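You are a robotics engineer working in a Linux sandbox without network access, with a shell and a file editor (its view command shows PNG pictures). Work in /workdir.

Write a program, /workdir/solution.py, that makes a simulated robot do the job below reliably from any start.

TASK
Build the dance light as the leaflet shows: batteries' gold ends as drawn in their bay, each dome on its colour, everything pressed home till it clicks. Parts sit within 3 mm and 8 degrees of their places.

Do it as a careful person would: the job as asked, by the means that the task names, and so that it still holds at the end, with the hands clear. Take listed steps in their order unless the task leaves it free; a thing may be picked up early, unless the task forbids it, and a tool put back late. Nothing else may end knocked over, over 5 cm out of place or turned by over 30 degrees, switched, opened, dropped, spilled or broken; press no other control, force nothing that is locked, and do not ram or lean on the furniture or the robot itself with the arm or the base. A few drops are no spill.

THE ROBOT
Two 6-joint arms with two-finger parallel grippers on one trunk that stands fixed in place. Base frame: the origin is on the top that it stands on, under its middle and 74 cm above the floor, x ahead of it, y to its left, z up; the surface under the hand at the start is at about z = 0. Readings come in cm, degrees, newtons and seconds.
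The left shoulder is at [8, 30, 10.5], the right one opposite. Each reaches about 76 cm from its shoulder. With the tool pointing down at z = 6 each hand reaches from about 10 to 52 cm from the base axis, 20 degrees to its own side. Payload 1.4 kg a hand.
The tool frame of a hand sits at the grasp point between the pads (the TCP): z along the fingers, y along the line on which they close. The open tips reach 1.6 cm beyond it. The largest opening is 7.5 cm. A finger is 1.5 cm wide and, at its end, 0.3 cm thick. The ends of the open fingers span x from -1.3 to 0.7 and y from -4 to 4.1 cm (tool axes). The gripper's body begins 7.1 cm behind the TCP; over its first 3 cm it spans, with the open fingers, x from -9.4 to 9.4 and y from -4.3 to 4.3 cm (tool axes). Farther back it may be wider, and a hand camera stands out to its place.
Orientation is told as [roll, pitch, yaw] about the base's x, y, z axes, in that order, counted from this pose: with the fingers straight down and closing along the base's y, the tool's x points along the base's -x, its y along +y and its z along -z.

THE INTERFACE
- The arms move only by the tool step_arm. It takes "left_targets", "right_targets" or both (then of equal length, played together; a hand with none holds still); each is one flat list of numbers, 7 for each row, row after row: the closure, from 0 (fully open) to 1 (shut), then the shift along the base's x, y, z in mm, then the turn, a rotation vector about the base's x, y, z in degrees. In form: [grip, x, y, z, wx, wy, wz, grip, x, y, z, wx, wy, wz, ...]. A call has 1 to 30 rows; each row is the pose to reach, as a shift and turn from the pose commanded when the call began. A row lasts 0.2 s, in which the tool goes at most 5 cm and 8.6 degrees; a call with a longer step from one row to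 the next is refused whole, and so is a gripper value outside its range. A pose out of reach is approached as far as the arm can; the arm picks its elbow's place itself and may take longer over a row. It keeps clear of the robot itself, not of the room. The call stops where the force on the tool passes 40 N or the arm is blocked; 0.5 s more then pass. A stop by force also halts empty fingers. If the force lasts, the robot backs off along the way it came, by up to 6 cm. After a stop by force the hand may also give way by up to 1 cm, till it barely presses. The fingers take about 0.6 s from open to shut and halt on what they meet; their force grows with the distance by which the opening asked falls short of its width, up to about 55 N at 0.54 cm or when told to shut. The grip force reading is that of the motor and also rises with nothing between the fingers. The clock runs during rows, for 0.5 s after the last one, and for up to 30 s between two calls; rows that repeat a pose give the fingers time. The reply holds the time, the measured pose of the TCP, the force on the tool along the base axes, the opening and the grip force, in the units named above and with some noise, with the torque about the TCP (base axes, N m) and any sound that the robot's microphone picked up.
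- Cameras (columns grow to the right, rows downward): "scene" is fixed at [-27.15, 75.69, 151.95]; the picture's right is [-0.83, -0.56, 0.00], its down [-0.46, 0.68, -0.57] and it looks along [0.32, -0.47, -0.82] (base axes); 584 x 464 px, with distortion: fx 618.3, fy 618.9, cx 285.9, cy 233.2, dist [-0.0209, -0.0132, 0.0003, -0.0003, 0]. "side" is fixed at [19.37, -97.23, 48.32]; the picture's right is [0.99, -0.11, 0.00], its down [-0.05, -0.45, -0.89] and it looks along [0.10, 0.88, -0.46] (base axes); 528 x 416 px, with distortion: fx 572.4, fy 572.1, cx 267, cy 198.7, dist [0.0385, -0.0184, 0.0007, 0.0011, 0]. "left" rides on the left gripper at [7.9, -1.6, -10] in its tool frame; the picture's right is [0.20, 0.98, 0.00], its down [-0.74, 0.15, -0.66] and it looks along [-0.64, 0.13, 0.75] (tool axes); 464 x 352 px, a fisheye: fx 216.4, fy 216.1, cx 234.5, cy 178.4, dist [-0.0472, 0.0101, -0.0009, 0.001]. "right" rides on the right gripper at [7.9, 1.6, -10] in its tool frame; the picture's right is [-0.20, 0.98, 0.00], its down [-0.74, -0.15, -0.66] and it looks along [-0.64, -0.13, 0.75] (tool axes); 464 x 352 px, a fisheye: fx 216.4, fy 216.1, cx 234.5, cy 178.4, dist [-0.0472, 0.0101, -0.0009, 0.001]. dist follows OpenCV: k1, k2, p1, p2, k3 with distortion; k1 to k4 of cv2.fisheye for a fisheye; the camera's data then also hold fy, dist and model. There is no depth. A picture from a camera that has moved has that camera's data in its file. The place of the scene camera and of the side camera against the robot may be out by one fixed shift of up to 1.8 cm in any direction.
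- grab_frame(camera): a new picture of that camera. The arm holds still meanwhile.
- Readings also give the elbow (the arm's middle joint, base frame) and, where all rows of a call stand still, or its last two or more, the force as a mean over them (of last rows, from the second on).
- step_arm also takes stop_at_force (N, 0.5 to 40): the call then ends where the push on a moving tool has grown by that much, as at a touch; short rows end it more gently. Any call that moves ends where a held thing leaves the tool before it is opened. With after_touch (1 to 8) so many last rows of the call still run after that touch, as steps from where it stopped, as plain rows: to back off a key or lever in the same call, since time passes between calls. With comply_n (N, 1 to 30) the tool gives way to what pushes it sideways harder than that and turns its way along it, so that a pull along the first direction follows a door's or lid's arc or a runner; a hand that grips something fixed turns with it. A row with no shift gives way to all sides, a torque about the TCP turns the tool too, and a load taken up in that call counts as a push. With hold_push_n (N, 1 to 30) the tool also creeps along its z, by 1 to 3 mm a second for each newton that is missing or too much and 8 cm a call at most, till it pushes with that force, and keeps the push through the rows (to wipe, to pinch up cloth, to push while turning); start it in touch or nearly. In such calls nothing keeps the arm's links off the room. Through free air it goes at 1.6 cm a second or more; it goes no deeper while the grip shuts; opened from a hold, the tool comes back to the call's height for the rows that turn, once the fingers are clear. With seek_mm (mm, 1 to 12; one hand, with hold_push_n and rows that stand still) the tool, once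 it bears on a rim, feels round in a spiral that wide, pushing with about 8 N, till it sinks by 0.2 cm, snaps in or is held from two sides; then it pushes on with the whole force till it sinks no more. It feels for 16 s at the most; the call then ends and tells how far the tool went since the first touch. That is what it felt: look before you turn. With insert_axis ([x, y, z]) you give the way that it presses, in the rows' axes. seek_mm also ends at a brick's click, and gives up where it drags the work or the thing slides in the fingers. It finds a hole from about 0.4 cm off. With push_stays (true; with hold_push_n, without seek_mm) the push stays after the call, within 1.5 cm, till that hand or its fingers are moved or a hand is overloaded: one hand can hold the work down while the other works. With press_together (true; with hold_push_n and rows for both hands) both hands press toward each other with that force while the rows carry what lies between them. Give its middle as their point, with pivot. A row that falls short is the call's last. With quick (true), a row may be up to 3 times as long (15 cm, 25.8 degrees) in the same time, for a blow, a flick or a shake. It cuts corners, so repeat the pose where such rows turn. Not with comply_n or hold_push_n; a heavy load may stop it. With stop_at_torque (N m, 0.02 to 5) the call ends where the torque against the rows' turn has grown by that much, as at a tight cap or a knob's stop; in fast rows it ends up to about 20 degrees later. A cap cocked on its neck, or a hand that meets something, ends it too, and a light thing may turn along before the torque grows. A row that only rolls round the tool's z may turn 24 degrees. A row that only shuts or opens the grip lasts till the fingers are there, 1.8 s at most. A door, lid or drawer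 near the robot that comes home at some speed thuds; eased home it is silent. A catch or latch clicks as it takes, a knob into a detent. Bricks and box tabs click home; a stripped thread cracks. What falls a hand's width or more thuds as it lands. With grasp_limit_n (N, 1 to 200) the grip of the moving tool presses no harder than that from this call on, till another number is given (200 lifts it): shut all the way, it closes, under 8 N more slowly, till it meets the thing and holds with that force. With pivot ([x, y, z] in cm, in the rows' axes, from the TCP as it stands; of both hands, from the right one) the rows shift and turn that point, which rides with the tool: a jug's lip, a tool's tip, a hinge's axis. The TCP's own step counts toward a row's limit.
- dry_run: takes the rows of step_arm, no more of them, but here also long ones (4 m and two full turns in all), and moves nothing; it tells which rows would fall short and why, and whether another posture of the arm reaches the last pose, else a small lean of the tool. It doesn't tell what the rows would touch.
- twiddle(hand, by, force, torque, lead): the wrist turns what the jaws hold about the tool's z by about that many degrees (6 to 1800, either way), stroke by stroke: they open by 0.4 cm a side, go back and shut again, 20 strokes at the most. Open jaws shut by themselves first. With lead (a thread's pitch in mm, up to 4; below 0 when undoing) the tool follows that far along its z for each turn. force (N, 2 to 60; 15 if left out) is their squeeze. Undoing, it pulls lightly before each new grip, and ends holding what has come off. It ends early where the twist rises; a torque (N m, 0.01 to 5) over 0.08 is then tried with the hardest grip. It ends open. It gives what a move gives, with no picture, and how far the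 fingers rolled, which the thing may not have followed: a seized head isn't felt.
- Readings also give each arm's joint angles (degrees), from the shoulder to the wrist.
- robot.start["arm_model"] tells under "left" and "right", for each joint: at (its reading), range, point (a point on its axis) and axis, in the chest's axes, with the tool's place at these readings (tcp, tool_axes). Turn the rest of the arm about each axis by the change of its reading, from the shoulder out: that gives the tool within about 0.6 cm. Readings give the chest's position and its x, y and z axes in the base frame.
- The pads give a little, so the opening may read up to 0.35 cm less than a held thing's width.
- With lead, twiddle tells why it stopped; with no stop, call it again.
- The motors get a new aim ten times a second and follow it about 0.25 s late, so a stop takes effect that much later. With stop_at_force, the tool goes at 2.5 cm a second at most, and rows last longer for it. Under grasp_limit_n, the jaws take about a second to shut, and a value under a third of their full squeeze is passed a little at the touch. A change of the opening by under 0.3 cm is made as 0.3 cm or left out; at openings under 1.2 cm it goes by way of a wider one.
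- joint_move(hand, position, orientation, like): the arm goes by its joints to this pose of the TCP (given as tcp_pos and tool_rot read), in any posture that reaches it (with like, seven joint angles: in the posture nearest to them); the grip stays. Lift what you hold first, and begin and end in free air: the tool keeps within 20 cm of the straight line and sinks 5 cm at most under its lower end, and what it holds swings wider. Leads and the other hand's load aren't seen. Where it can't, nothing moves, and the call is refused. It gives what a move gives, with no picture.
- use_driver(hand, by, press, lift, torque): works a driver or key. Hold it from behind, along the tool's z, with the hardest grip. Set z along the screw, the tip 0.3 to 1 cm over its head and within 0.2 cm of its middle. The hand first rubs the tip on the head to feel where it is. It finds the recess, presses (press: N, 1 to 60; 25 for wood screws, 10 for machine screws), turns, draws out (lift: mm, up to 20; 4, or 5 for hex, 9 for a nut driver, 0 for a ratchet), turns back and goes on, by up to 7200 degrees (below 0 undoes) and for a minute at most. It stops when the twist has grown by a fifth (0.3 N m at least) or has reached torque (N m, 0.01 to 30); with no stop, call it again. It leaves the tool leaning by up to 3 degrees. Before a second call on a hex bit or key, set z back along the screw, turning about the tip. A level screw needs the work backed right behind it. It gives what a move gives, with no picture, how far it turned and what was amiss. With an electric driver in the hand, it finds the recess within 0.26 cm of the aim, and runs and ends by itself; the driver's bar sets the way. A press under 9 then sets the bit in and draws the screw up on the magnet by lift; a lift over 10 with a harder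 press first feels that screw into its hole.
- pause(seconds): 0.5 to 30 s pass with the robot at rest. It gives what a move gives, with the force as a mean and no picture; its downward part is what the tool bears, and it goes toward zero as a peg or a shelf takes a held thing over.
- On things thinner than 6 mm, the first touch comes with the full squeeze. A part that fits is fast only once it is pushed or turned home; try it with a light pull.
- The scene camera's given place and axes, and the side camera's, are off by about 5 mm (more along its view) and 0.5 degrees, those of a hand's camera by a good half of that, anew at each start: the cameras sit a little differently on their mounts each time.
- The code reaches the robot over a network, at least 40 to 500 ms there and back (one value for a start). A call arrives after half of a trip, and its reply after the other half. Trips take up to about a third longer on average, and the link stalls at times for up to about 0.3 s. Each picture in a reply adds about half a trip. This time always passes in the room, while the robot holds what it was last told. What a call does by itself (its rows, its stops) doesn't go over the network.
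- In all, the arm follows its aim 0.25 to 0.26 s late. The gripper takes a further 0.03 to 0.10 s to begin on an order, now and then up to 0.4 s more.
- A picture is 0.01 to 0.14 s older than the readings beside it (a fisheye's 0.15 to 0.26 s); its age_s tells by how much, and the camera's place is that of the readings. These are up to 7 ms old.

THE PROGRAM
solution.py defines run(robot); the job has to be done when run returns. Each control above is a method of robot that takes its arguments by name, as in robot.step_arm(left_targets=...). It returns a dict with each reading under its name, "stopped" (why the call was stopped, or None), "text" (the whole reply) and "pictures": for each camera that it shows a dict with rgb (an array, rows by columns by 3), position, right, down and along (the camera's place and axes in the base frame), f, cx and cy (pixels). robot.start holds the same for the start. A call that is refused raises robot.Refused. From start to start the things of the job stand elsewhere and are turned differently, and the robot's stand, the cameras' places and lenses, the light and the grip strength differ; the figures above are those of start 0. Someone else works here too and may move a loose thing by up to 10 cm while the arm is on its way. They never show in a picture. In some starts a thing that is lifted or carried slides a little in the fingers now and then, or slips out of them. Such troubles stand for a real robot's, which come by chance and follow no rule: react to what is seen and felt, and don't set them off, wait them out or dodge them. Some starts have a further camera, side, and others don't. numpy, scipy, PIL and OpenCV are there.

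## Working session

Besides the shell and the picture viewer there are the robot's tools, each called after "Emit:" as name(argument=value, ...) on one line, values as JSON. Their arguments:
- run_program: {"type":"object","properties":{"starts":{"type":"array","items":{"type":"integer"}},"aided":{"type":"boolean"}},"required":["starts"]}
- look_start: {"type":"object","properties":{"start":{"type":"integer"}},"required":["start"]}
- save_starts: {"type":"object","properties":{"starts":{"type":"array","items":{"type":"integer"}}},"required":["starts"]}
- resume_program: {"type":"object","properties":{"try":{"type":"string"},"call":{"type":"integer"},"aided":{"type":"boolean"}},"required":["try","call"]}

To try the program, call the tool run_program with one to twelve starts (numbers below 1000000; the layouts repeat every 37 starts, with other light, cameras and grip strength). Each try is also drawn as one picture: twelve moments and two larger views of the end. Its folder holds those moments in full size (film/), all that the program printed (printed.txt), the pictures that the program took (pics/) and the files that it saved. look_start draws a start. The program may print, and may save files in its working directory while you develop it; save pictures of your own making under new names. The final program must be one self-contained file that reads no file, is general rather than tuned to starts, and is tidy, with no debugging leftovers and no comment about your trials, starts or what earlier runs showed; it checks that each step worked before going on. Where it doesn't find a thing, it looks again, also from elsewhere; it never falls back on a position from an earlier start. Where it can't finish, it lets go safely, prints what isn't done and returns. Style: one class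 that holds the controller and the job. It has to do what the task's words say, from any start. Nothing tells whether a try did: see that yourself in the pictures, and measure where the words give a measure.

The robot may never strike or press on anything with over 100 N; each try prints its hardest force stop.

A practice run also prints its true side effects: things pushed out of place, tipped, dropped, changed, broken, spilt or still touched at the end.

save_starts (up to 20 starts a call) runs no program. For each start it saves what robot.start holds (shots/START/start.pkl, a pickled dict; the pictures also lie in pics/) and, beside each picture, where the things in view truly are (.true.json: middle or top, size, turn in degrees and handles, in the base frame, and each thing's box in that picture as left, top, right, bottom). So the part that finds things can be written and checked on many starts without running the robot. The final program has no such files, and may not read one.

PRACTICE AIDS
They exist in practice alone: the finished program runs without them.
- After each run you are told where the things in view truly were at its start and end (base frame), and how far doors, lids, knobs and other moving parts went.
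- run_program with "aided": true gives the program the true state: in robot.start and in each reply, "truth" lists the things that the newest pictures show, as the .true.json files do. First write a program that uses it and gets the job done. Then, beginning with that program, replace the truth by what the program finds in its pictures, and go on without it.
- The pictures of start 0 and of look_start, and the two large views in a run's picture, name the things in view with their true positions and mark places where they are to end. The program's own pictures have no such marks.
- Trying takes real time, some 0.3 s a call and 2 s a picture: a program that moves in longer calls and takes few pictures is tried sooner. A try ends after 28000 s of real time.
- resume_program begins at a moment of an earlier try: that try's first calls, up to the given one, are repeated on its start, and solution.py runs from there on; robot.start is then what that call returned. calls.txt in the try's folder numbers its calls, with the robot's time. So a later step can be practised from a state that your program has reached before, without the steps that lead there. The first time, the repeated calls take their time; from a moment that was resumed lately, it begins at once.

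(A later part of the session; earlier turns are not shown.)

```bash
cd /workdir && cat src/m_plan.py src/n_handle.py src/p_job.py
```

```text
    # ---- planning

    def place_of(self, part):
        return self.kit @ part.seat if part.built else part.pose

    def rate(self, arm, part, tools, width, goal=None):
        """How good each pose of the tool is for taking or leaving a part, or for pressing it home at a goal."""
        shape, tools = tools.shape[:-2], tools.reshape(-1, 4, 4)
        score = np.full(len(tools), -np.inf)
        slant = angle_between(tools[:, :3, :3] @ arm.seat[:3, 3], Z)
        able = np.flatnonzero((tools[:, 2, 2] < 0.35) & (np.abs(tools[:, 2, 1]) < 0.55) & ((slant < 62) | (goal is None)))
        q = self.postures(arm, tools[able])
        able, q = able[joint_margin(q) > 2], q[joint_margin(q) > 2]
        margin = np.minimum(joint_margin(q), joint_margin(self.postures(arm, shift(0, 0, HOVER) @ tools[able])))
        if len(able):
            gap = self.gap(arm, q, min(width, OPENING), ignore=part, load=False)
            ease = 6 * np.minimum(gap, 0.4) + np.minimum(gap, 1.5) + 20 * np.minimum(gap - 0.05, 0)
            ease += np.minimum(margin, 12) / 6 - 8 * np.abs(tools[able, 2, 1])
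            ease -= np.maximum(65 - q[:, 2], 0) / (20 if goal is None else 7)
            if goal is not None:
                wound = wind_up(arm.side, q, goal[:3, 3], 22)
                ease -= np.abs(wound).max(1) / 12 + np.maximum(np.abs(wound).max(1) - MOST_WIND_UP, 0) / 2
                ease -= np.maximum(slant[able] - 40, 0) / 8 + 20 * (joint_margin(q + wound) < 0)
            score[able] = np.where((gap > -0.25) & (margin > 1), ease, -np.inf)
        return score.reshape(shape)

    def options(self, arm, part, pose, holds, width, home=False):
        """For each way to hold the part at a pose, the best pose of the tool and its score."""
        level = pose if part.kind == 'cover' else frame(pose[:3, 3], pose[:3, 2])
        tools = level @ spins(part.kind) @ holds[:, None]
        scores = self.rate(arm, part, tools, width + (RELEASE_GAP if home else GRASP_GAP), pose if home else None)
        return tools[np.arange(len(holds)), scores.argmax(1)], scores.max(1)

    def ends(self, part, pose, arms, home=False):
        """The options of each arm and grip for one end of a part's way."""
        return {(arm.name, k): self.options(arm, part, pose, grip.holds, grip.width, home)
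                for arm in arms for k, grip in enumerate(grips(part.kind))}

    def carry(self, part, starts, finishes):
        """The best way to carry a part in one grasp, from the options at both ends."""
        plans = []
        for (name, k), (takes, taking) in starts.items():
            grip, (leaves, leaving) = grips(part.kind)[k], finishes[name, k]
            best = (taking + leaving + grip.merit).argmax()
            plans.append(Record(arm=self.arms[name == 'right'], width=grip.width, height=grip.heights[best], rest=None,
                                take=takes[best], leave=leaves[best], taking=taking[best],
                                score=taking[best] + leaving[best] + grip.merit[best]))
        return max(plans, key=lambda plan: plan.score)

    def free_spots(self, part):
        """Places with room all round on the table or a mat."""
        places = np.stack(combinations(np.arange(12, 48, 2.0), np.arange(-50, 51, 2.0)), 1)
        spots = np.c_[places, ground(self.room, places)]
        size = 7 if part.kind in ('ball', 'cover', 'spindle') else 4.5
        around = spots[:, None] + np.vstack([circle(size, 0, 12), circle(size / 2, 0, 7), circle(0, 0, 1)])
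        even = (ground(self.room, around) == spots[:, 2:]) & (at_cells(mean_over(self.room.open, (9, 9)), around) > 0.7)
        return spots[even.all(1) & (clearance(around + 0.5 * Z, 0.0, self.solids(self.arms[0], part)) > 0.45)]

    def rests(self, part, homes):
        """Poses in which to put a part down, with how well it can be carried home from each; the best first."""
        spots, resting = self.random.permutation(self.free_spots(part))[:50], resting_poses(part.kind, 30)
        if KINDS[part.kind].stands:
            resting = resting[1:]
        elif part.kind != 'cover':
            resting = np.concatenate([resting[1:], turn(2, np.arange(0, 180, 30))])
        poses = (shift(spots)[:, None] @ resting).reshape(-1, 4, 4)
        worth = np.full(len(poses), -np.inf)
        for (name, k), (_, leaving) in homes.items():
            grip = grips(part.kind)[k]
            usable = [hold for hold in np.argsort(-leaving - grip.merit)[:40] if np.isfinite(leaving[hold])][::2]
            if usable:
                tools = poses[:, None, None] @ turn(2, [0, 180]) @ grip.holds[usable, None]
                scores = self.rate(self.arms[name == 'right'], part, tools, grip.width + GRASP_GAP).max(2)
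                worth = np.maximum(worth, (scores + (leaving + grip.merit)[usable]).max(1))
        return [(worth[k], poses[k]) for k in np.argsort(-worth) if np.isfinite(worth[k])]

    def plan(self, part, arms):
        """How to carry a part home, or else to a rest from where that is easier."""
        starts, homes = self.ends(part, part.pose, arms), self.ends(part, self.kit @ part.seat, self.arms, True)
        best = self.carry(part, starts, homes)
        ideal = max((leaving + grips(part.kind)[k].merit).max() for (_, k), (_, leaving) in homes.items())
        if best.score < ideal + 4 - RELAY_COST:
            rests = self.rests(part, homes)
            for worth, pose in rests[:8] + rests[8:300:12]:
                if worth - RELAY_COST > best.score + 0.3:
                    plan = self.carry(part, starts, self.ends(part, pose, arms))
                    if np.isfinite(plan.score):
                        plan.rest, plan.score = pose, min(plan.score + 1 - min(plan.taking, 0), worth) - RELAY_COST
                        best = max(best, plan, key=lambda plan: plan.score)
        if not np.isfinite(best.score):
            raise Setback('there is no way to take the %s' % part.kind)
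        return best

    def easiest(self, steps):
        """Of the steps that may come next and the loose parts for them, the pair that is easiest to do."""
        pairs = [(step, part) for step in steps for part in self.like(step) if not part.built]
        if len(pairs) < 2:
            return pairs[0] if pairs else None
        starts = {id(part): part for _, part in pairs}
        starts = {key: self.ends(part, part.pose, self.arms) for key, part in starts.items()}
        homes = {id(step): self.ends(step, self.kit @ step.seat, self.arms, True) for step in steps}
        return max(pairs, key=lambda pair: max(self.carry(pair[1], starts[id(pair[1])], homes[id(pair[0])]).score, -9)
                   - 3 * pair[0].attempts)
    # ---- handling a part

    def inspect(self, arm, part):
        """Looks closely at a loose part, from as many sides as it takes to be sure how it lies."""
        middle, views = middle_of(part.kind, part.pose), []
        reach = 22 if part.kind in ('ball', 'cover') else 16
        choices = np.vstack([self.viewpoints(arm, middle, reach + more, 48, 2000, 1.5) for more in (0, 5, 11)])
        sights = (self.tool(arm, choices) @ arm.seat)[:, :3, 3] - middle
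        cost, apart, fit = 2 * angle_between(sights, Z) + 10 * norm(sights), np.full(len(choices), 45.0), -1
        for _ in range(min(5, len(choices))):
            best = (cost + np.abs(choices - arm.q).max(1) - 7 * np.minimum(apart, 35 + 5 * len(views))).argmin()
            apart = np.minimum(apart, angle_between(sights, sights[best]))
            views += self.tour(arm, [choices[best]])
            if len(views) >= 2 + (part.kind in ('knob', 'ball', 'spindle')):
                pose, fit, lead = locate_closely(views, part, levels_near(self.room, middle))
                self.note('inspect', len(views), middle_of(part.kind, pose) - middle, pose[:3, 2], fit, lead)
                if fit > KINDS[part.kind].least + 0.2 and lead > 0.1 or fit < KINDS[part.kind].least - 0.15 or len(views) > 3:
                    break
        if fit < KINDS[part.kind].least:
            self.mistakes.append(part)
            self.parts = [other for other in self.parts if other is not part]
            raise Setback('the %s is not where it was seen' % part.kind)
        part.pose = pose

    def resight(self, views, part, pose, axes, reach, spread):
        """Where a part is, and how well it fits there, going by pictures that are all taken from about one side."""
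        rough = scan(views, part, [pose], reach, 0.08, middle_of(part.kind, pose) - views[-1].pose[:3, 3], 0.25 * reach)[0]
        pose = refine(views, part.kind, rough, shift((rough - pose)[:3, 3]) @ axes, spread, (0.15, 0.1, 0.1))
        return pose, match(views, part.kind, pose)

    def pick(self, part, plan):
        arm, middle = plan.arm, middle_of(part.kind, part.pose)
        self.set_grip(arm, plan.width + GRASP_GAP)
        self.travel(arm, self.postures(arm, shift(0, 0, HOVER) @ plan.take))
        view = mask_hand(self.look(arm), arm.width + 0.2, 0)
        pose, fit = self.resight([view], part, part.pose, shift(middle), 0.6, [0.15, 0.15, 0.1, 0.5, 0.5, 1.5])
        self.note('hover', middle_of(part.kind, pose) - middle, fit, looks_right([view], part, pose))
        if fit + looks_right([view], part, pose) < -0.05:
            raise Setback('the %s is no longer under the hand' % part.kind)
        take = plan.take
        if fit > 0.35:
            take, part.pose = pose @ invert(part.pose) @ take, pose
        self.glide(arm, shift(0, 0, 0.7) @ take)
        self.glide(arm, take, 0.25)
        self.settle(arm, take, FINGER_TIP * Z, [0.13, 0.13, 0.16], 3)
        self.set_grip(arm, 0, grasp_limit_n=GRIP_FORCE)
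        grasp = invert(self.tool(arm)) @ part.pose
        pinch = apply(grasp, plan.height * Z)
        arm.held, part.width, part.pinch, part.grasp = part, plan.width, pinch * [1, 0, 1], shift(0, -pinch[1], 0) @ grasp
        self.note('shut', arm.width, pinch)
        if not self.is_held(arm):
            self.let_go(arm)
            raise Setback('the fingers missed the %s' % part.kind)

    def lift(self, arm):
        self.glide(arm, shift(0, 0, 1) @ self.tool(arm), 0.4)
        self.glide(arm, shift(0, 0, HOVER - 0.5) @ self.tool(arm))

    def is_held(self, arm):
        return -0.42 < arm.width - arm.held.width < 0.12

    def see_held(self, arm, views):
        """Learns from pictures how the part sits in the fingers."""
        part, tool = arm.held, self.tool(arm)
        if not self.is_held(arm):
            raise Setback('the %s has slipped' % part.kind)
        views = [mask_hand(view, arm.width + 0.3, 0) for view in views]
        for view in views:
            view.pose, view.plain = tool @ invert(view.tool) @ view.pose, False
        before = tool @ part.grasp
        pose, fit = self.resight(views, part, before, tool @ shift(part.pinch), 0.6, [0.1, 0.1, 0.1, 0.7, 1.5, 0.7])
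        part.grasp = invert(tool) @ pose
        self.note('held', middle_of(part.kind, pose) - middle_of(part.kind, before),
                  angle_between(pose[:3, 2], before[:3, 2]), fit, arm.width)

    def holding_at(self, arm, goal, like):
        """The tool's pose, near another, that puts the held part at a goal."""
        part = arm.held
        return nearest_twin(part.kind, goal, like @ part.grasp) @ invert(part.grasp)

    def bring_over(self, arm, leave):
        """Holds the part over its seat and looks at both; gives the seat's pose and the tool's pose there."""
        part, checked = arm.held, False
        for _ in range(4):
            goal = self.kit @ part.seat
            above = shift(0, 0, KINDS[part.kind].clear + 1.5) @ self.holding_at(arm, goal, leave)
            aside = shift(2.5 * unit(self.kit[:3, :3] @ (HUB - part.seat[:3, 3] + 0.1 * X) * [1, 1, 0]) + 1.5 * Z) @ above
            q = self.postures(arm, np.array([aside, shift(0, 0, 1.5) @ above, above]))
            q = q[joint_margin(q) > 0]
            if not len(q):
                raise NoWay('the place of the %s is out of reach' % part.kind)
            self.travel(arm, q[np.minimum(self.gap(arm, q), 1.0).argmax()])
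            self.forget_kit(0.05, 0.15)
            views = [self.look(arm)]
            kit = self.sight_kit(arm, views[0])
            if kit is None and not checked:
                self.find_base(arm)
                checked = True
            elif norm((self.kit @ part.seat - goal)[:3, 3]) < 1:
                self.glide(arm, above)
                views.append(self.look(arm))
                kit = next(kit for kit in (self.sight_kit(arm, views[1]), kit, self.kit) if kit is not None)
                self.see_held(arm, views)
                return kit @ part.seat, self.holding_at(arm, kit @ part.seat, leave)
            (leave,), (score,) = self.options(arm, part, self.kit @ part.seat, invert(part.grasp)[None], part.width, True)
            if not score > -3:
                break
        raise Setback('the base has moved')

    def press_home(self, arm, point, forces):
        """Presses the held part down where it is, harder and harder till it clicks, and eases off again."""
        tool = self.tool(arm)
        for force in forces:
            if not self.clicked:
                self.press(arm, tool, point, force)
                self.note('press', force, (self.tool(arm) - tool)[:3, 3], arm.force, self.clicked, self.reply['stopped'])
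        self.press(arm, shift(0, 0, -0.1) @ tool, point, 0)

    def peck(self, arm, goal, tool):
        """Feels for the hole, always where it most likely is, and presses there; True once the part sits in it."""
        part, kind = arm.held, KINDS[arm.held.kind]
        nose, mouth = apply(part.grasp, kind.nose * Z), apply(goal, kind.nose * Z)
        steps = np.arange(-0.72, 0.73, 0.04)
        holes = np.stack(combinations(steps, steps, steps[::2]), 1).reshape(len(steps) ** 2, -1, 3)
        sight = unit(apply(tool, arm.seat[:3, 3]) - mouth)
        doubt = ((0.08 + 0.012 * norm(nose - part.pinch)) ** 2 * np.eye(3) + 0.17 ** 2 * np.outer(sight, sight)
                 + 0.08 ** 2 * np.outer(Z, Z))
        # How likely it is that the hole is at each place and depth, and that this grasp can make the part click, or cannot.
        belief = np.multiply.outer([0.9, 0.1], (1 + (holes @ np.linalg.inv(doubt) * holes).sum(-1) / 4) ** -3.5)
        places, depths = holes[:, 0] * [1, 1, 0], holes[0, :, 2]
        nearness = np.exp(-(norm(places[:, None] - places) / kind.catch) ** 2 / 2)
        bias, presses, self.clicked = np.zeros(3), 0, False

        def miss():
            return apply(self.tool(arm), nose) - mouth

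        def likely(height):
            return (1 + (height / 0.1) ** 2 / 3) ** -2
        self.glide(arm, shift(0, 0, kind.clear + 0.4) @ tool, 0.4)
        for count in range(14):
            sought = belief[int(belief[1].sum() > 0.7 * belief.sum())]
            aim = places[(nearness @ sought.sum(1)).argmax()] + Z * np.average(depths, weights=sought.sum(0))
            hover = shift(aim - bias + (kind.rim + (0.3 if count else 0.45)) * Z) @ tool
            if count:
                self.glide(arm, shift(miss() * [1, 1, 0] + (aim[2] + kind.rim + 0.35) * Z) @ tool, 0.3)
            self.glide(arm, hover, 0.3)
            self.settle(arm, hover, nose, [0.08, 0.08, 0.27], 2)
            self.press(arm, shift(aim - bias) @ tool, mouth, 2, self.line(arm, shift(aim - bias + (kind.rim - 0.2) * Z) @ tool))
            touch = miss()
            bias += 0.5 * (touch - aim) * [1, 1, 0]
            inside = 0.9 * np.exp(-(norm(places - touch * [1, 1, 0]) / (1.2 * kind.catch)) ** 3)[:, None]
            sunk = belief * inside * likely(touch[2] - depths - 0.08)
            stuck = belief * (1 - inside) * (likely(touch[2] - depths - kind.rim + 0.08) + 0.003)
            chance = sunk[0].sum() / (sunk + stuck).sum()
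            self.note('peck', aim, touch, arm.force[2], chance, sunk[1].sum() / (sunk + stuck).sum())
            if not self.clicked and (touch[2] < -0.9 or not self.is_held(arm)):
                break
            if chance > 0.12 or self.clicked:
                self.press_home(arm, mouth, (18, 25) if chance > 0.4 else (18,))
                sunk[0] *= 0.03 if chance > 0.4 else 0.2
                presses += 1
            if self.clicked or sunk.sum() > 0.9 * (sunk + stuck).sum():
                return True
            belief = (sunk + stuck) / (sunk + stuck).sum()
            if presses > 3:
                break
        self.glide(arm, shift(miss() * [1, 1, 0] + (kind.clear + 1.5) * Z) @ tool, 0.5)
        return False

    def regrasp(self, arm):
        """Lets go of a part that sits in its hole and takes it again in the grasp that is best for pressing."""
        part = arm.held
        self.let_go(arm)
        homes = self.ends(part, self.kit @ part.seat, self.arms, True)
        plan = self.carry(part, homes, homes)
        part.pose, plan.take = shift(0, 0, 0.3) @ self.kit @ part.seat, shift(0, 0, 0.3) @ plan.take
        self.note('regrasp', plan.arm.name, plan.take[:3, 2], plan.score)
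        self.pick(part, plan)
        return plan

    def insert(self, part, plan):
        for _ in range(3):
            if self.peck(plan.arm, *self.bring_over(plan.arm, plan.leave)) and not self.clicked:
                plan = self.regrasp(plan.arm)
                self.press_home(plan.arm, part.pose[:3, 3], (18, 26))
                if not self.clicked:
                    self.lift(plan.arm)
            if self.clicked:
                part.built = True
                return self.let_go(plan.arm)
        raise Setback('the %s did not click home' % part.kind)

    def lay_down(self, arm, rest, leave):
        part = arm.held
        tool, middle = self.holding_at(arm, rest, leave), middle_of(part.kind, rest)
        self.travel(arm, self.postures(arm, shift(0, 0, HOVER) @ tool))
        self.glide(arm, shift(0, 0, 0.5) @ tool)
        self.press(arm, tool, middle, 2)
        self.press(arm, self.tool(arm), middle, 0)
        part.pose = shift((self.tool(arm) - tool)[:3, 3] * [1, 1, 0]) @ rest
        self.let_go(arm)

    def put_aside(self, arm):
        """Lays down what the hand holds, where it can well be taken again."""
        part = arm.held
        for _, rest in self.rests(part, self.ends(part, self.kit @ part.seat, self.arms, True)):
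            (leave,), (score,) = self.options(arm, part, rest, invert(part.grasp)[None], part.width)
            if score > 0:
                return self.lay_down(arm, rest, leave)
        raise Setback('there is no place for the %s' % part.kind)

    def let_go(self, arm):
        self.set_grip(arm, arm.held.width + RELEASE_GAP)
        arm.held = None
        self.lift(arm)

    def build_in(self, part):
        """Brings a loose part home, by way of a better place on the table if need be."""
        for _ in range(4):
            plan = self.plan(part, self.arms)
            pose = part.pose
            self.inspect(plan.arm, part)
            if angle_between(pose[:3, 2], part.pose[:3, 2]) > 40 and self.plan(part, self.arms).arm is not plan.arm:
                continue
            plan = self.plan(part, [plan.arm])
            self.note('plan', plan.arm.name, plan.rest is None or plan.rest[:3, 3], plan.score, plan.width, plan.take[:3, 2], plan.leave[:3, 2],
                      self.postures(plan.arm, plan.leave))
            self.pick(part, plan)
            self.lift(plan.arm)
            if plan.rest is None:
                return self.insert(part, plan)
            self.lay_down(plan.arm, plan.rest, plan.leave)
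        raise Setback('the %s could not be brought into a good grasp' % part.kind)
    # ---- the job

    def get_ready(self):
        for arm in self.arms:
            self.follow(arm, [PARKED])
        for arm in self.arms:
            self.calibrate(arm)

    def battery_seats(self):
        """The poses of the batteries, as they are drawn on the floor of their bay."""
        arm, sides = self.arms[int(apply(self.kit, BAY)[1] < 0)], np.zeros(2)
        for reach in (22, 25, 28) * 2:
            for view in self.tour(arm, list(self.viewpoints(arm, apply(self.kit, BAY), reach, 25, 3000)[:1])):
                if self.sight_kit(arm, view) is not None:
                    sides += [gold_side(view, self.kit, seat) for seat in BATTERY_SEATS]
            self.note('gold', sides)
            if np.abs(sides).min() > 0.2:
                return [frame([BAY[0], seat, 2.1], side * Y) for seat, side in zip(BATTERY_SEATS, sides)]
        raise Setback('the drawing in the battery bay cannot be made out')

    def recover(self):
        """Frees the hands after a setback and takes the arms out of the way."""
        for arm in self.arms:
            if arm.held:
                self.set_grip(arm, 0)
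                if self.is_held(arm):
                    self.put_aside(arm)
                else:
                    self.parts = [part for part in self.parts if part is not arm.held]
                    self.let_go(arm)
        for arm in sorted(self.arms, key=lambda arm: -np.abs(arm.q - PARKED).max()):
            self.park(arm)

    def persist(self, action, *arguments):
        """Tries an action till it has worked."""
        for attempt in range(ATTEMPTS):
            try:
                if attempt:
                    self.recover()
                return action(*arguments)
            except (Setback, self.robot.Refused) as setback:
                print('Setback: %s' % setback)
        raise Setback('gave up')

    def do_one(self, steps):
        """Does one of the steps that may come next."""
        steps = [step for step in steps if not step.done]
        if not steps:
            return
        if len([part for part in self.parts if part.kind == steps[0].kind and not part.built]) < len(steps):
            self.take_stock()
        pair = self.easiest(steps)
        if pair is None:
            raise Setback('no %s is to be found' % steps[0].kind)
        step, part = pair
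        self.note('=====', step.kind, step.colour, step.seat[:3, 3], part.pose[:3, 3])
        step.attempts, part.seat = step.attempts + 1, step.seat
        try:
            self.build_in(part)
        finally:
            step.done = part.built

    def prepare(self):
        self.persist(self.get_ready)
        self.persist(self.take_stock)
        for step, seat in zip(self.stages[0], self.persist(self.battery_seats)):
            step.seat = seat

    def build(self):
        """Does the steps of the leaflet in their order; within a stage the order is free."""
        try:
            self.prepare()
            for steps in self.stages:
                while not all(step.done for step in steps):
                    self.persist(self.do_one, steps)
        except Setback:
            pass
        self.stand_clear()
        left = [' '.join(filter(None, (step.colour, step.kind))) for steps in self.stages for step in steps if not step.done]
        print('Not done: ' + ', '.join(left) if left else 'The dance light is built.')

    def stand_clear(self):
        """Ends with empty hands, away from the work."""
        try:
            self.persist(self.recover)
        except Setback:
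            for arm in self.arms:
                self.set_grip(arm, OPENING)


def run(robot):
    DanceLight(robot).build()
```

```bash
cd /workdir && cat src/c_kitvision.py src/d_partvision.py
```

```text
# ---------------------------------------------------------------- seeing the base

def camera_pose(picture):
    pose = shift(picture['position'])
    u, _, v = np.linalg.svd(np.c_[picture['right'], picture['down'], picture['along']])
    pose[:3, :3] = u @ v
    return pose


def make_view(picture):
    """A picture with its lens told as a polynomial in the ray's angle; `free` marks the pixels that show the room."""
    dist, rgb = picture['dist'], np.ascontiguousarray(picture['rgb'])
    free = np.zeros(rgb.shape[:2], np.uint8)
    free[3:-3, 3:-3] = 1
    if picture['model'] == 'fisheye':
        lens = np.r_[dist[::-1], 1]
        rows, columns = np.indices(free.shape)
        free[np.hypot(columns - free.shape[1] / 2, rows - free.shape[0] / 2) > 0.475 * free.shape[1]] = 0
    else:
        angle = np.linspace(0.01, 0.6, 40)
        flat = np.tan(angle)
        lens = np.polyfit(angle ** 2, flat * np.polyval([dist[4], dist[1], dist[0], 1], flat ** 2) / angle, 3)
    return Record(rgb=rgb, field=free, free=free, lens=lens, pose=camera_pose(picture), plain=True,
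                  focal=np.array([picture['f'], picture['fy']]), centre=np.array([picture['cx'], picture['cy']]))


def blank_out(view, points, grow=3):
    """Marks the outline of the points as hidden."""
    hull = cv2.convexHull(np.round(project(view, points)).astype(np.int32))
    cv2.fillConvexPoly(view.free, hull, 0)
    cv2.polylines(view.free, [hull], True, 0, 2 * grow + 1)


def mask_hand(view, width, grow=3):
    """The picture with the pixels marked that the gripper may hide."""
    masked = Record(**{**vars(view), 'free': view.field.copy()})
    for sign in (1, -1):
        blank_out(masked, apply(view.tool, finger_points(width, sign)), grow)
    blank_out(masked, apply(view.tool, np.stack(combinations((-10, 1), (-4.6, 0, 4.6), (-7, -10)), 1)))
    return masked


def is_free(view, pixels):
    return sample(view.free, pixels) > 0


def colour_masks(view, least=0.5):
    """The pixels that have each of the six colours."""
    hsv = cv2.cvtColor(cv2.GaussianBlur(view.rgb, (0, 0), 0.8).astype(np.float32) / 255, cv2.COLOR_RGB2HSV)
    hue, saturation, value = np.moveaxis(hsv, -1, 0)
    return {colour: ((hue - low) % 360 < (high - low) % 360) & (value > 0.2) & (view.free > 0)
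            & (saturation > {'orange': 0.6, 'yellow': 0.5}.get(colour, least)) for colour, (low, high) in HUES.items()}


def blobs(view, mask, height):
    """Patches of a mask, each with its place on a level plane and the area that it turns to the camera."""
    found = []
    for contour in cv2.findContours(mask.astype(np.uint8), cv2.RETR_EXTERNAL, cv2.CHAIN_APPROX_NONE)[0]:
        hull = cv2.convexHull(contour)
        moments = cv2.moments(hull)
        if moments['m00'] > 6:
            pixel = np.array([moments['m10'], moments['m01']]) / moments['m00']
            place = on_level(view, pixel, height)
            scale = view.focal[0] / norm(place - view.pose[:3, 3])
            found.append(Record(pixel=pixel, place=place, area=moments['m00'] / scale ** 2, hull=hull[:, 0]))
    return found


def find_kit(view, domed):
    """The rough pose of the base from the ring of colours, and the pixels of the discs that were matched."""
    spots = [[blob for blob in blobs(view, mask, TOP + 1.4 * (colour in domed)) if 2 < blob.area < 22]
             for colour, mask in colour_masks(view).items()]
    best = (3.0, None, None)
    for i, j in zip(*np.triu_indices(6, 1)):
        for a in spots[i]:
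            for b in spots[j]:
                span, ideal = b.place - a.place, SOCKETS[j] - SOCKETS[i]
                scale = norm(span) / norm(ideal)
                if not 0.75 < scale < 1.3:
                    continue
                spin = turn(2, heading(span) - heading(ideal))
                places = a.place + scale * apply(spin, SOCKETS - SOCKETS[i])
                matches, score = {}, 0
                for k, candidates in enumerate(spots):
                    misses = [norm((blob.place - places[k])[:2]) for blob in candidates]
                    if misses and min(misses) < 1.5:
                        matches[k] = candidates[int(np.argmin(misses))].pixel
                        score += 1 - 0.3 * min(misses)
                if score > best[0]:
                    best = (score, shift(*places.mean(0)[:2], 0) @ spin @ shift(-HUB[0], 0, 0), matches)
    return best[1:]


def find_edges(image, pixels, normals, reach):
    """Where along each normal the image falls most steeply, and how steeply."""
    steps = np.arange(-reach - 1, reach + 1.01, 0.25)
    profile = sample(image, pixels[:, None] + steps[:, None] * normals[:, None])
    fall = -4 * gaussian_filter1d(profile, 3, axis=1, order=1, mode='nearest')
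    peak = fall[:, 4:-4].argmax(1) + 4
    before, top, after = (fall[np.arange(len(peak)), peak + k] for k in (-1, 0, 1))
    return steps[peak] + 0.25 * np.clip((before - after) / (2 * (before - 2 * top + after) - 1e-9), -1, 1), top


def about_hub(six):
    return shift(HUB) @ twist(six) @ shift(-HUB)


def align_to_spots(view, kit, matches, domed):
    """The camera's pose in the base's own axes that puts the matched colours where they are seen."""
    start = invert(kit) @ view.pose
    points = np.array([SOCKETS[k] + 1.4 * Z * (list(HUES)[k] in domed) for k in matches])
    pixels = np.array(list(matches.values()))

    def misfit(six):
        return np.r_[(project(moved(view, about_hub(six) @ start), points) - pixels).ravel() / 1.5, six[:3], six[3:] / 3]
    return about_hub(least_squares(misfit, np.zeros(6), loss='soft_l1').x) @ start


def fit_discs(view, camera, solids):
    """Refines the camera's pose in the base's own axes on the rims of the coloured discs.

    Gives the pose and its covariance, or None where too little of the rims is found.
    """
    outward = np.tile(circle(1, 0, 48), (6, 1))
    points = np.repeat(SOCKETS, 48, 0) + DISC_RADIUS * outward
    seen = ~hidden(moved(view, camera), points, solids) & is_free(view, project(moved(view, camera), points))
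    points, outward = points[seen], outward[seen]
    if len(points) < 40:
        return None
    rgb = view.rgb.astype(np.float32)
    chroma = rgb.max(2) - rgb.min(2)
    for reach in (6, 3, 2):
        here = moved(view, camera)
        pixels = project(here, points)
        tangent = project(here, points + 0.01 * np.cross(Z, outward)) - pixels
        normals = unit(tangent[:, ::-1] * [1, -1])
        across = 100 * ((project(here, points + 0.01 * outward) - pixels) * normals).sum(1)
        normals *= np.sign(across)[:, None]
        offsets, strength = find_edges(chroma, pixels, normals, reach)
        good = (strength > 8) & (np.abs(across) > 3)
        edges = (pixels + offsets[:, None] * normals)[good]

        def misfit(x):
            rims = project(moved(view, about_hub(x) @ camera), points[good])
            return np.r_[(((rims - edges) * normals[good]).sum(1) + x[6]) / 0.2, x[:3], x[3:6] / 3, x[6]]
        fit = least_squares(misfit, np.zeros(7), loss='cauchy')
        camera = about_hub(fit.x) @ camera
    fitting = (np.abs(fit.fun[:-7]) < 3).sum()
    if fitting < max(35, 0.55 * (np.abs(across) > 3).sum()):
        return None
    return camera, 4 * np.linalg.inv(fit.jac.T @ fit.jac)[:6, :6]


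# ---------------------------------------------------------------- where the hands truly are

# What is unknown about an arm: the zeros of its joints, the place and tilt of its foot, and its camera's seat.
ARM_SPREAD = np.r_[1, 1, 1, 2.5, 2.5, 2.5, 0.7, 0.7, 0.7, 0.7, 0.7, 0.3, 0.3, 0.3, 0.3, 0.3, 0.3]
ARM_NOISE = np.array([0.04, 0.04, 0.04, 0.12, 0.12, 0.12])


def foot(side, errors):
    return shift(6, 30 * side, 0) @ twist(np.r_[errors[6:11], 0]) @ shift(-6, -30 * side, 0)


def true_tool(side, errors, q):
    """Where the tool is at given joint readings."""
    return foot(side, errors) @ links(side, q + errors[:6] + droop(side, q))[6]


def readings_for(side, errors, tool):
    """The joint readings at which the tool is truly at the given poses."""
    q = solve_joints(side, invert(foot(side, errors)) @ tool) - errors[:6]
    return q - droop(side, q)


def kit_pose(three):
    return shift(three[0], three[1], 0) @ turn(2, three[2]) @ shift(-HUB[0], 0, 0)


def jacobian(function, x, step=1e-3):
    value = function(x)
    return np.stack([(function(x + step * e) - value) / step for e in np.eye(len(x))], 1)
# ---------------------------------------------------------------- seeing the parts

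TINTS = np.array([[0.58, 1.0, 0.6], [0.58, -1.0, 0.6], [0.58, 0, -1.2]], np.float32)


def looks(view):
    """For each thing that a pixel may show, the pixels that look like it."""
    if not hasattr(view, 'looks'):
        rgb = cv2.GaussianBlur(view.rgb, (0, 0), 0.8).astype(np.float32) + 1
        grey = (view.free > 0) & (np.ptp(rgb, axis=2) < 0.18 * rgb.max(2)) & (rgb.max(2) > 60)
        cast = np.median(rgb[grey], 0) if grey.any() else np.full(3, 100)
        rgb /= cast * np.clip(1, *np.array([0.9, 1.4]) * rgb[view.free > 0].mean() / cast.mean())
        hue, saturation, value = np.moveaxis(cv2.cvtColor(rgb, cv2.COLOR_RGB2HSV), -1, 0)
        around = cv2.morphologyEx(value, cv2.MORPH_OPEN, np.ones((25, 25), np.uint8))
        contrast = np.abs(value - cv2.GaussianBlur(value, (0, 0), 2)) / (value + 0.3)

        def tinted(low, high, least, most):
            return (hue > low) & (hue < high) & (saturation > least) & (saturation < most)
        masks = dict(colour_masks(view, 0.38), mat=tinted(150, 198, 0.16, 0.55), tub=tinted(198, 230, 0.16, 0.55),
                     wood=tinted(15, 55, 0.22, 0.6) & (value > 0.8), gold=tinted(25, 58, 0.45, 1),
                     table=(saturation < 0.1) & (value > 0.5), paper=(saturation < 0.2) & (value > 1.15),
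                     grey=saturation < 0.2, white=(saturation < 0.33) & (value > np.clip(1.3 * around, 0.9, 1.15)),
                     pale=np.clip(2.5 * (value - np.maximum(around, 0.75) - 0.15), 0, 1) * (saturation < 0.33),
                     glitter=np.clip(20 * contrast - 0.3, 0, 1) * (saturation < 0.5))
        view.looks = {name: np.uint8(mask * 255.0) for name, mask in masks.items()}
    return view.looks


def look_at(view, name, pixels):
    """From 0 to 1: how much the pixels have the named look."""
    return sample(looks(view)[name], pixels) * np.float32(1 / 255)


def edge_field(view):
    """For each pixel the doubled direction of its edge, as a vector that grows to length one with the contrast."""
    if not hasattr(view, 'edges'):
        tints = cv2.GaussianBlur(view.rgb.astype(np.float32), (0, 0), 1.0) @ TINTS
        across, down = cv2.Sobel(tints, -1, 1, 0, ksize=1), cv2.Sobel(tints, -1, 0, 1, ksize=1)
        xx, yy, xy = (across * across).sum(2), (down * down).sum(2), (across * down).sum(2)
        view.grain = np.percentile((xx + yy)[view.free > 0], 35)
        field = np.dstack([xx - yy, 2 * xy]) / (xx + yy + 5 * view.grain + 30)[..., None]
        view.edges = np.round(field * 10000).astype(np.int16)
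    return view.edges


def edge_match(view, pixels, normals):
    """From -1 to 1: how well the picture's edges run along an outline."""
    field = sample(edge_field(view), pixels) / 10000
    x, y = normals[..., 0], normals[..., 1]
    return field[..., 0] * (x * x - y * y) + field[..., 1] * 2 * x * y


def outline(view, kind, pose, spacing=0.16):
    """A part's outline in a picture: points in the part's axes, their pixels, and the outward normals there."""
    eye = frame(view.pose[:3, 3], pose[:3, 3] - view.pose[:3, 3])
    to_eye = invert(eye) @ pose
    hulls = []
    for piece in pieces(kind):
        local = apply(to_eye, piece)
        flat = (local[:, :2] / local[:, 2:] * to_eye[2, 3]).astype(np.float32)
        order = cv2.convexHull(flat, returnPoints=False)[:, 0]
        order = np.r_[order, order[0]]
        hulls.append((piece[order], flat[order]))
    points, tangents, counts, lens = [], [], [], apply(invert(pose), view.pose[:3, 3])
    for index, (corners, flat) in enumerate(hulls):
        run = np.r_[0, np.cumsum(norm(np.diff(flat, axis=0)) + 1e-6)]
        marks = np.linspace(0, run[-1], int(np.clip(run[-1] / spacing, 8, 110)), endpoint=False) + 0.03
        side = np.minimum(np.searchsorted(run, marks) - 1, len(run) - 2)
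        share = ((marks - run[side]) / np.diff(run)[side])[:, None]
        spots, keep = flat[side] + share * np.diff(flat, axis=0)[side], np.ones(len(marks), bool)
        for other, (_, rim) in enumerate(hulls[:2] if kind == 'ball' else hulls):
            if kind == 'ball' and index == 2:  # the flat end of its stub shows against the ball too
                keep &= lens[2] > corners[0, 2] + 2
            elif other != index and kind != 'cover':
                along = unit(np.diff(rim, axis=0))
                away = spots[:, None] - rim[:-1]
                keep &= (away[..., 0] * along[:, 1] - away[..., 1] * along[:, 0]).max(1) > 0.06
        step = np.diff(corners, axis=0)[side]
        counts.append(len(marks))
        points.append((corners[side] + share * step)[keep])
        tangents.append(unit(step)[keep])
    bright = (np.arange(sum(map(len, points))) < len(points[0])) & (kind == 'bulb')
    points, tangents = np.vstack(points), np.vstack(tangents)
    if kind == 'bulb' and lens[2] < 0:  # its underside is dark metal, so the white ends at the near rim
        mirror = np.eye(3) - 2 * np.outer(*[unit(lens * [1, 1, 0])] * 2)
        under = bright & (points[:, 2] < 1e-6)
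        points[under], tangents[under] = points[under] @ mirror, tangents[under] @ mirror
    pixels = project(view, apply(pose, points))
    normals = unit(project(view, apply(pose, points + 0.01 * tangents)) - pixels)[:, ::-1] * [1, -1]
    seen = is_free(view, pixels)
    bright &= view.plain and eye[2, 2] < -0.5
    return Record(points=points[seen], pixels=pixels[seen], normals=normals[seen], bright=bright[seen],
                  share=seen.mean(), length=counts[0] * seen.mean())


def matches(views, kind, pose, shifts):
    """How well a part explains the edges in the pictures, at each of some small shifts from a pose."""
    total, weight = np.zeros(len(shifts)), 0.05
    for view in views:
        rim = outline(view, kind, pose)
        if len(rim.points):
            middle = middle_of(kind, pose)
            pixels = rim.pixels + (project(view, middle + shifts) - project(view, middle))[:, None]
            fit = edge_match(view, pixels, rim.normals)
            if rim.bright.any():
                inner, outer = (sample(view.rgb, pixels + k * rim.normals)[..., 0] + 15.0 for k in (-1.3, 1.3))
                fit = np.where(rim.bright, np.minimum(fit, np.tanh(4 * np.log(inner / outer))), fit)
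            total += rim.share * (fit - 0.3).sum(1) / rim.length
            weight += rim.share
    return 0.3 * weight / (weight + 0.1) + total / weight


def match(views, kind, pose):
    return matches(views, kind, pose, np.zeros((1, 3)))[0]


def scan(views, part, poses, reach, step, normal=Z, caution=0.04):
    """The poses, each shifted across the normal by up to reach to where it fits best; the best first."""
    steps = step * np.arange(-(reach // step), reach // step + 1)
    shifts = apply(frame(np.zeros(3), normal), np.stack(combinations(steps, steps, [0]), 1))
    found = []
    for pose in poses:
        fit = matches(views, part.kind, pose, shifts) - caution * norm(shifts) / reach
        pose = shift(shifts[fit.argmax()]) @ pose
        found.append((fit.max() + looks_right(views, part, pose), pose))
    return [pose for _, pose in sorted(found, key=lambda item: -item[0])]


def colour_steps(view, rim, reach):
    """Where across an outline the colour changes most, and by how much against the picture's grain."""
    steps = np.arange(-reach - 1, reach + 1.01, 0.25)
    line = rim.pixels[:, None] + steps[:, None] * rim.normals[:, None]
    sideways = rim.normals[:, None, ::-1] * [1, -1]
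    profile = sum(sample(view.rgb, line + k * sideways).astype(np.float32) for k in (-1, 0, 1)) @ TINTS / 3
    change = gaussian_filter1d(profile, 3, axis=1, order=1, mode='nearest')
    change = 8 * norm(change) * ~(rim.bright[:, None] & (change[..., 0] > 0))
    edge_field(view)
    change /= np.sqrt(view.grain + 6)
    favour = np.log(change + 0.1) - 0.35 * (steps / reach) ** 2
    peaks = (change[:, 4:-4] >= change[:, 3:-5]) & (change[:, 4:-4] >= change[:, 5:-3])
    peak = np.where(peaks, favour[:, 4:-4], -9).argmax(1) + 4
    before, top, after = (change[np.arange(len(peak)), peak + k] for k in (-1, 0, 1))
    offsets = steps[peak] + 0.25 * np.clip((before - after) / (2 * (before - 2 * top + after) - 1e-9), -1, 1)
    return offsets, top * peaks.any(1)


def refine(views, kind, pose, axes, spread, reaches=(0.3, 0.15, 0.1)):
    """Fits a part's outline to the pictures. It may shift and turn along the given axes by about the given spread."""
    change, rest = np.zeros(6), invert(axes) @ pose
    for search in reaches:
        pose = axes @ twist(change) @ rest
        nudged = np.array([axes @ twist(change + 1e-3 * e) @ rest for e in np.eye(6)])
        normal, right = np.diag(1 / np.square(spread)), -change / np.square(spread)
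        for view in views:
            rim = outline(view, kind, pose)
            if len(rim.points) < 6:
                continue
            reach = max(1.5, round(2 * search * view.focal[0] / norm(pose[:3, 3] - view.pose[:3, 3])) / 2)
            offsets, strength = colour_steps(view, rim, reach)
            slope = 1e3 * ((project(view, apply(nudged, rim.points)) - rim.pixels) * rim.normals).sum(-1).T
            slope = np.c_[slope, np.ones(len(slope))]
            weight = np.clip(strength / 3 - 0.6, 0, 1) / np.where((kind == 'ball') & (rim.points[:, 2] < 4), 1.5, 0.6) ** 2
            leeway = np.r_[0.07, 0.07, 0.07, 0.3, 0.3, 0.3, 0.3]
            step = np.zeros(7)
            for _ in range(3):
                trust = weight / (1 + ((offsets - slope @ step) / (0.3 * reach)) ** 2)
                mine, pull = slope.T @ (slope * trust[:, None]), slope.T @ (trust * offsets)
                step = np.linalg.solve(mine + np.diag(1 / np.r_[0.3, 0.3, 0.3, 10, 10, 10, 0.3] ** 2), pull)
            soften = np.linalg.inv(np.eye(7) + mine * leeway ** 2)
            normal, right = normal + (soften @ mine)[:6, :6], right + (soften @ pull)[:6]
        change = change + np.linalg.solve(normal, right)
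    return axes @ twist(change) @ rest


def swatch(views, pose, radius, height):
    """The mean colour of a band round a part."""
    total, weight = np.full(3, 1e-3), 1e-5
    for view in views:
        eye = apply(invert(pose), view.pose[:3, 3])
        angle = np.radians(heading(eye) + np.array([-30, 0, 30]))
        pixels = project(view, apply(pose, np.c_[radius * np.cos(angle), radius * np.sin(angle), np.full(3, height)]))
        shares = is_free(view, pixels) * (1.01 - unit(eye)[2] ** 2)
        total, weight = total + shares @ sample(view.rgb, pixels), weight + shares.sum()
    return total / weight


def warmth(colour):
    return ((colour[0] + colour[1]) / 2 - colour[2]) / (colour.max() + 10)


def hole_below(views, pose):
    """Above zero if the lower end of the knob shows a dark hole and the upper end none."""
    total = 0
    for view in views:
        facing = unit(view.pose[:3, 3] - pose[:3, 3]) @ pose[:3, 2]
        face = np.vstack([circle(radius, 1.8 * (facing > 0), 8) for radius in (0.15, 0.7)])
        pixels = project(view, apply(pose, face))
        if is_free(view, pixels).all():
            middle, rim = sample(view.rgb, pixels).reshape(2, -1).mean(1) + 10
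            total -= facing * (0.88 - middle / rim)
    return total


def looks_right(views, part, pose):
    """A mark, about zero if all is well, for how the part's colours and its two ends suit the pose."""
    wrong, count = 0, 1e-3
    for view in views:
        across = KINDS[part.kind].width * unit(np.cross(pose[:3, 2], view.pose[:3, 3] - pose[:3, 3]))
        for look, height in KINDS[part.kind].coat:
            pixels = project(view, apply(pose, height * Z) + np.outer([-0.25, 0, 0.25], across))
            free = is_free(view, pixels)
            wrong, count = wrong + free @ (1 - look_at(view, look or part.colour, pixels)), count + free.sum()
    mark = -0.6 * wrong / count
    if part.kind == 'bulb':
        mark += 0.15 * np.tanh(12 * (warmth(swatch(views, pose, 0.6, 1.5)) - warmth(swatch(views, pose, 0.7, 0.5))))
    if part.kind == 'knob':
        mark += 0.15 * np.tanh(5 * hole_below(views, pose) - 10 * max(abs(warmth(swatch(views, pose, 1.0, 0.9))) - 0.06, 0))
    return mark


def merit_of(views, part, pose):
    return match(views, part.kind, pose) + looks_right(views, part, pose)


def locate(views, part, place, levels, reach, step, tips=(0,)):
    """Finds how a part rests on one of the levels near a place.

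    Gives the pose, how well it fits, and by how much that is better than with the part turned quite otherwise.
    """
    kind, rivals = part.kind, []
    poses = (shift(*place[:2], levels)[:, None] @ resting_poses(kind, step, tips)).reshape(-1, 4, 4)
    for pose in scan(views, part, poses, reach, max(0.12, reach / 12)):
        if len(rivals) < 4 and all(angle_between(pose[:3, 2], other[:3, 2]) + 60 * abs(pose[2, 3] - other[2, 3]) > 40
                                   for other in rivals):
            rivals.append(pose)
    poses = [refine(views, kind, pose, shift(middle_of(kind, pose)), [0.2, 0.2, 0.1, 0.5, 0.5, 10], (0.2, 0.15, 0.1))
             for pose in rivals]
    merits = np.array([merit_of(views, part, pose) for pose in poses])
    pose = poses[merits.argmax()]
    others = angle_between(np.array(poses)[:, :3, 2], pose[:3, 2]) > 50
    return pose, merits.max(), merits.max() - merits[others].max(initial=0)


def locate_closely(views, part, levels):
    """As locate, near where the part is thought to be; it may also lean on something."""
    kind, place = part.kind, middle_of(part.kind, part.pose)
    pose, fit, lead = locate(views, part, place, levels, 1.2, 15)
    if fit < 0.7 and kind in ('bulb', 'dome', 'battery', 'ball'):
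        pose, fit, lead = max((pose, fit, lead), locate(views, part, place, levels, 1.2, 20, (-24, 24)),
                              key=lambda found: found[1] - 0.06 * (found[0] is not pose))
    leaning = refine(views, kind, pose, shift(middle_of(kind, pose)), [0.3, 0.3, 0.3, 12, 12, 12], (0.3, 0.2, 0.15, 0.1))
    gain = merit_of(views, part, leaning) - fit
    return (leaning, fit + gain, lead) if gain > 0.06 else (pose, fit, lead)
```

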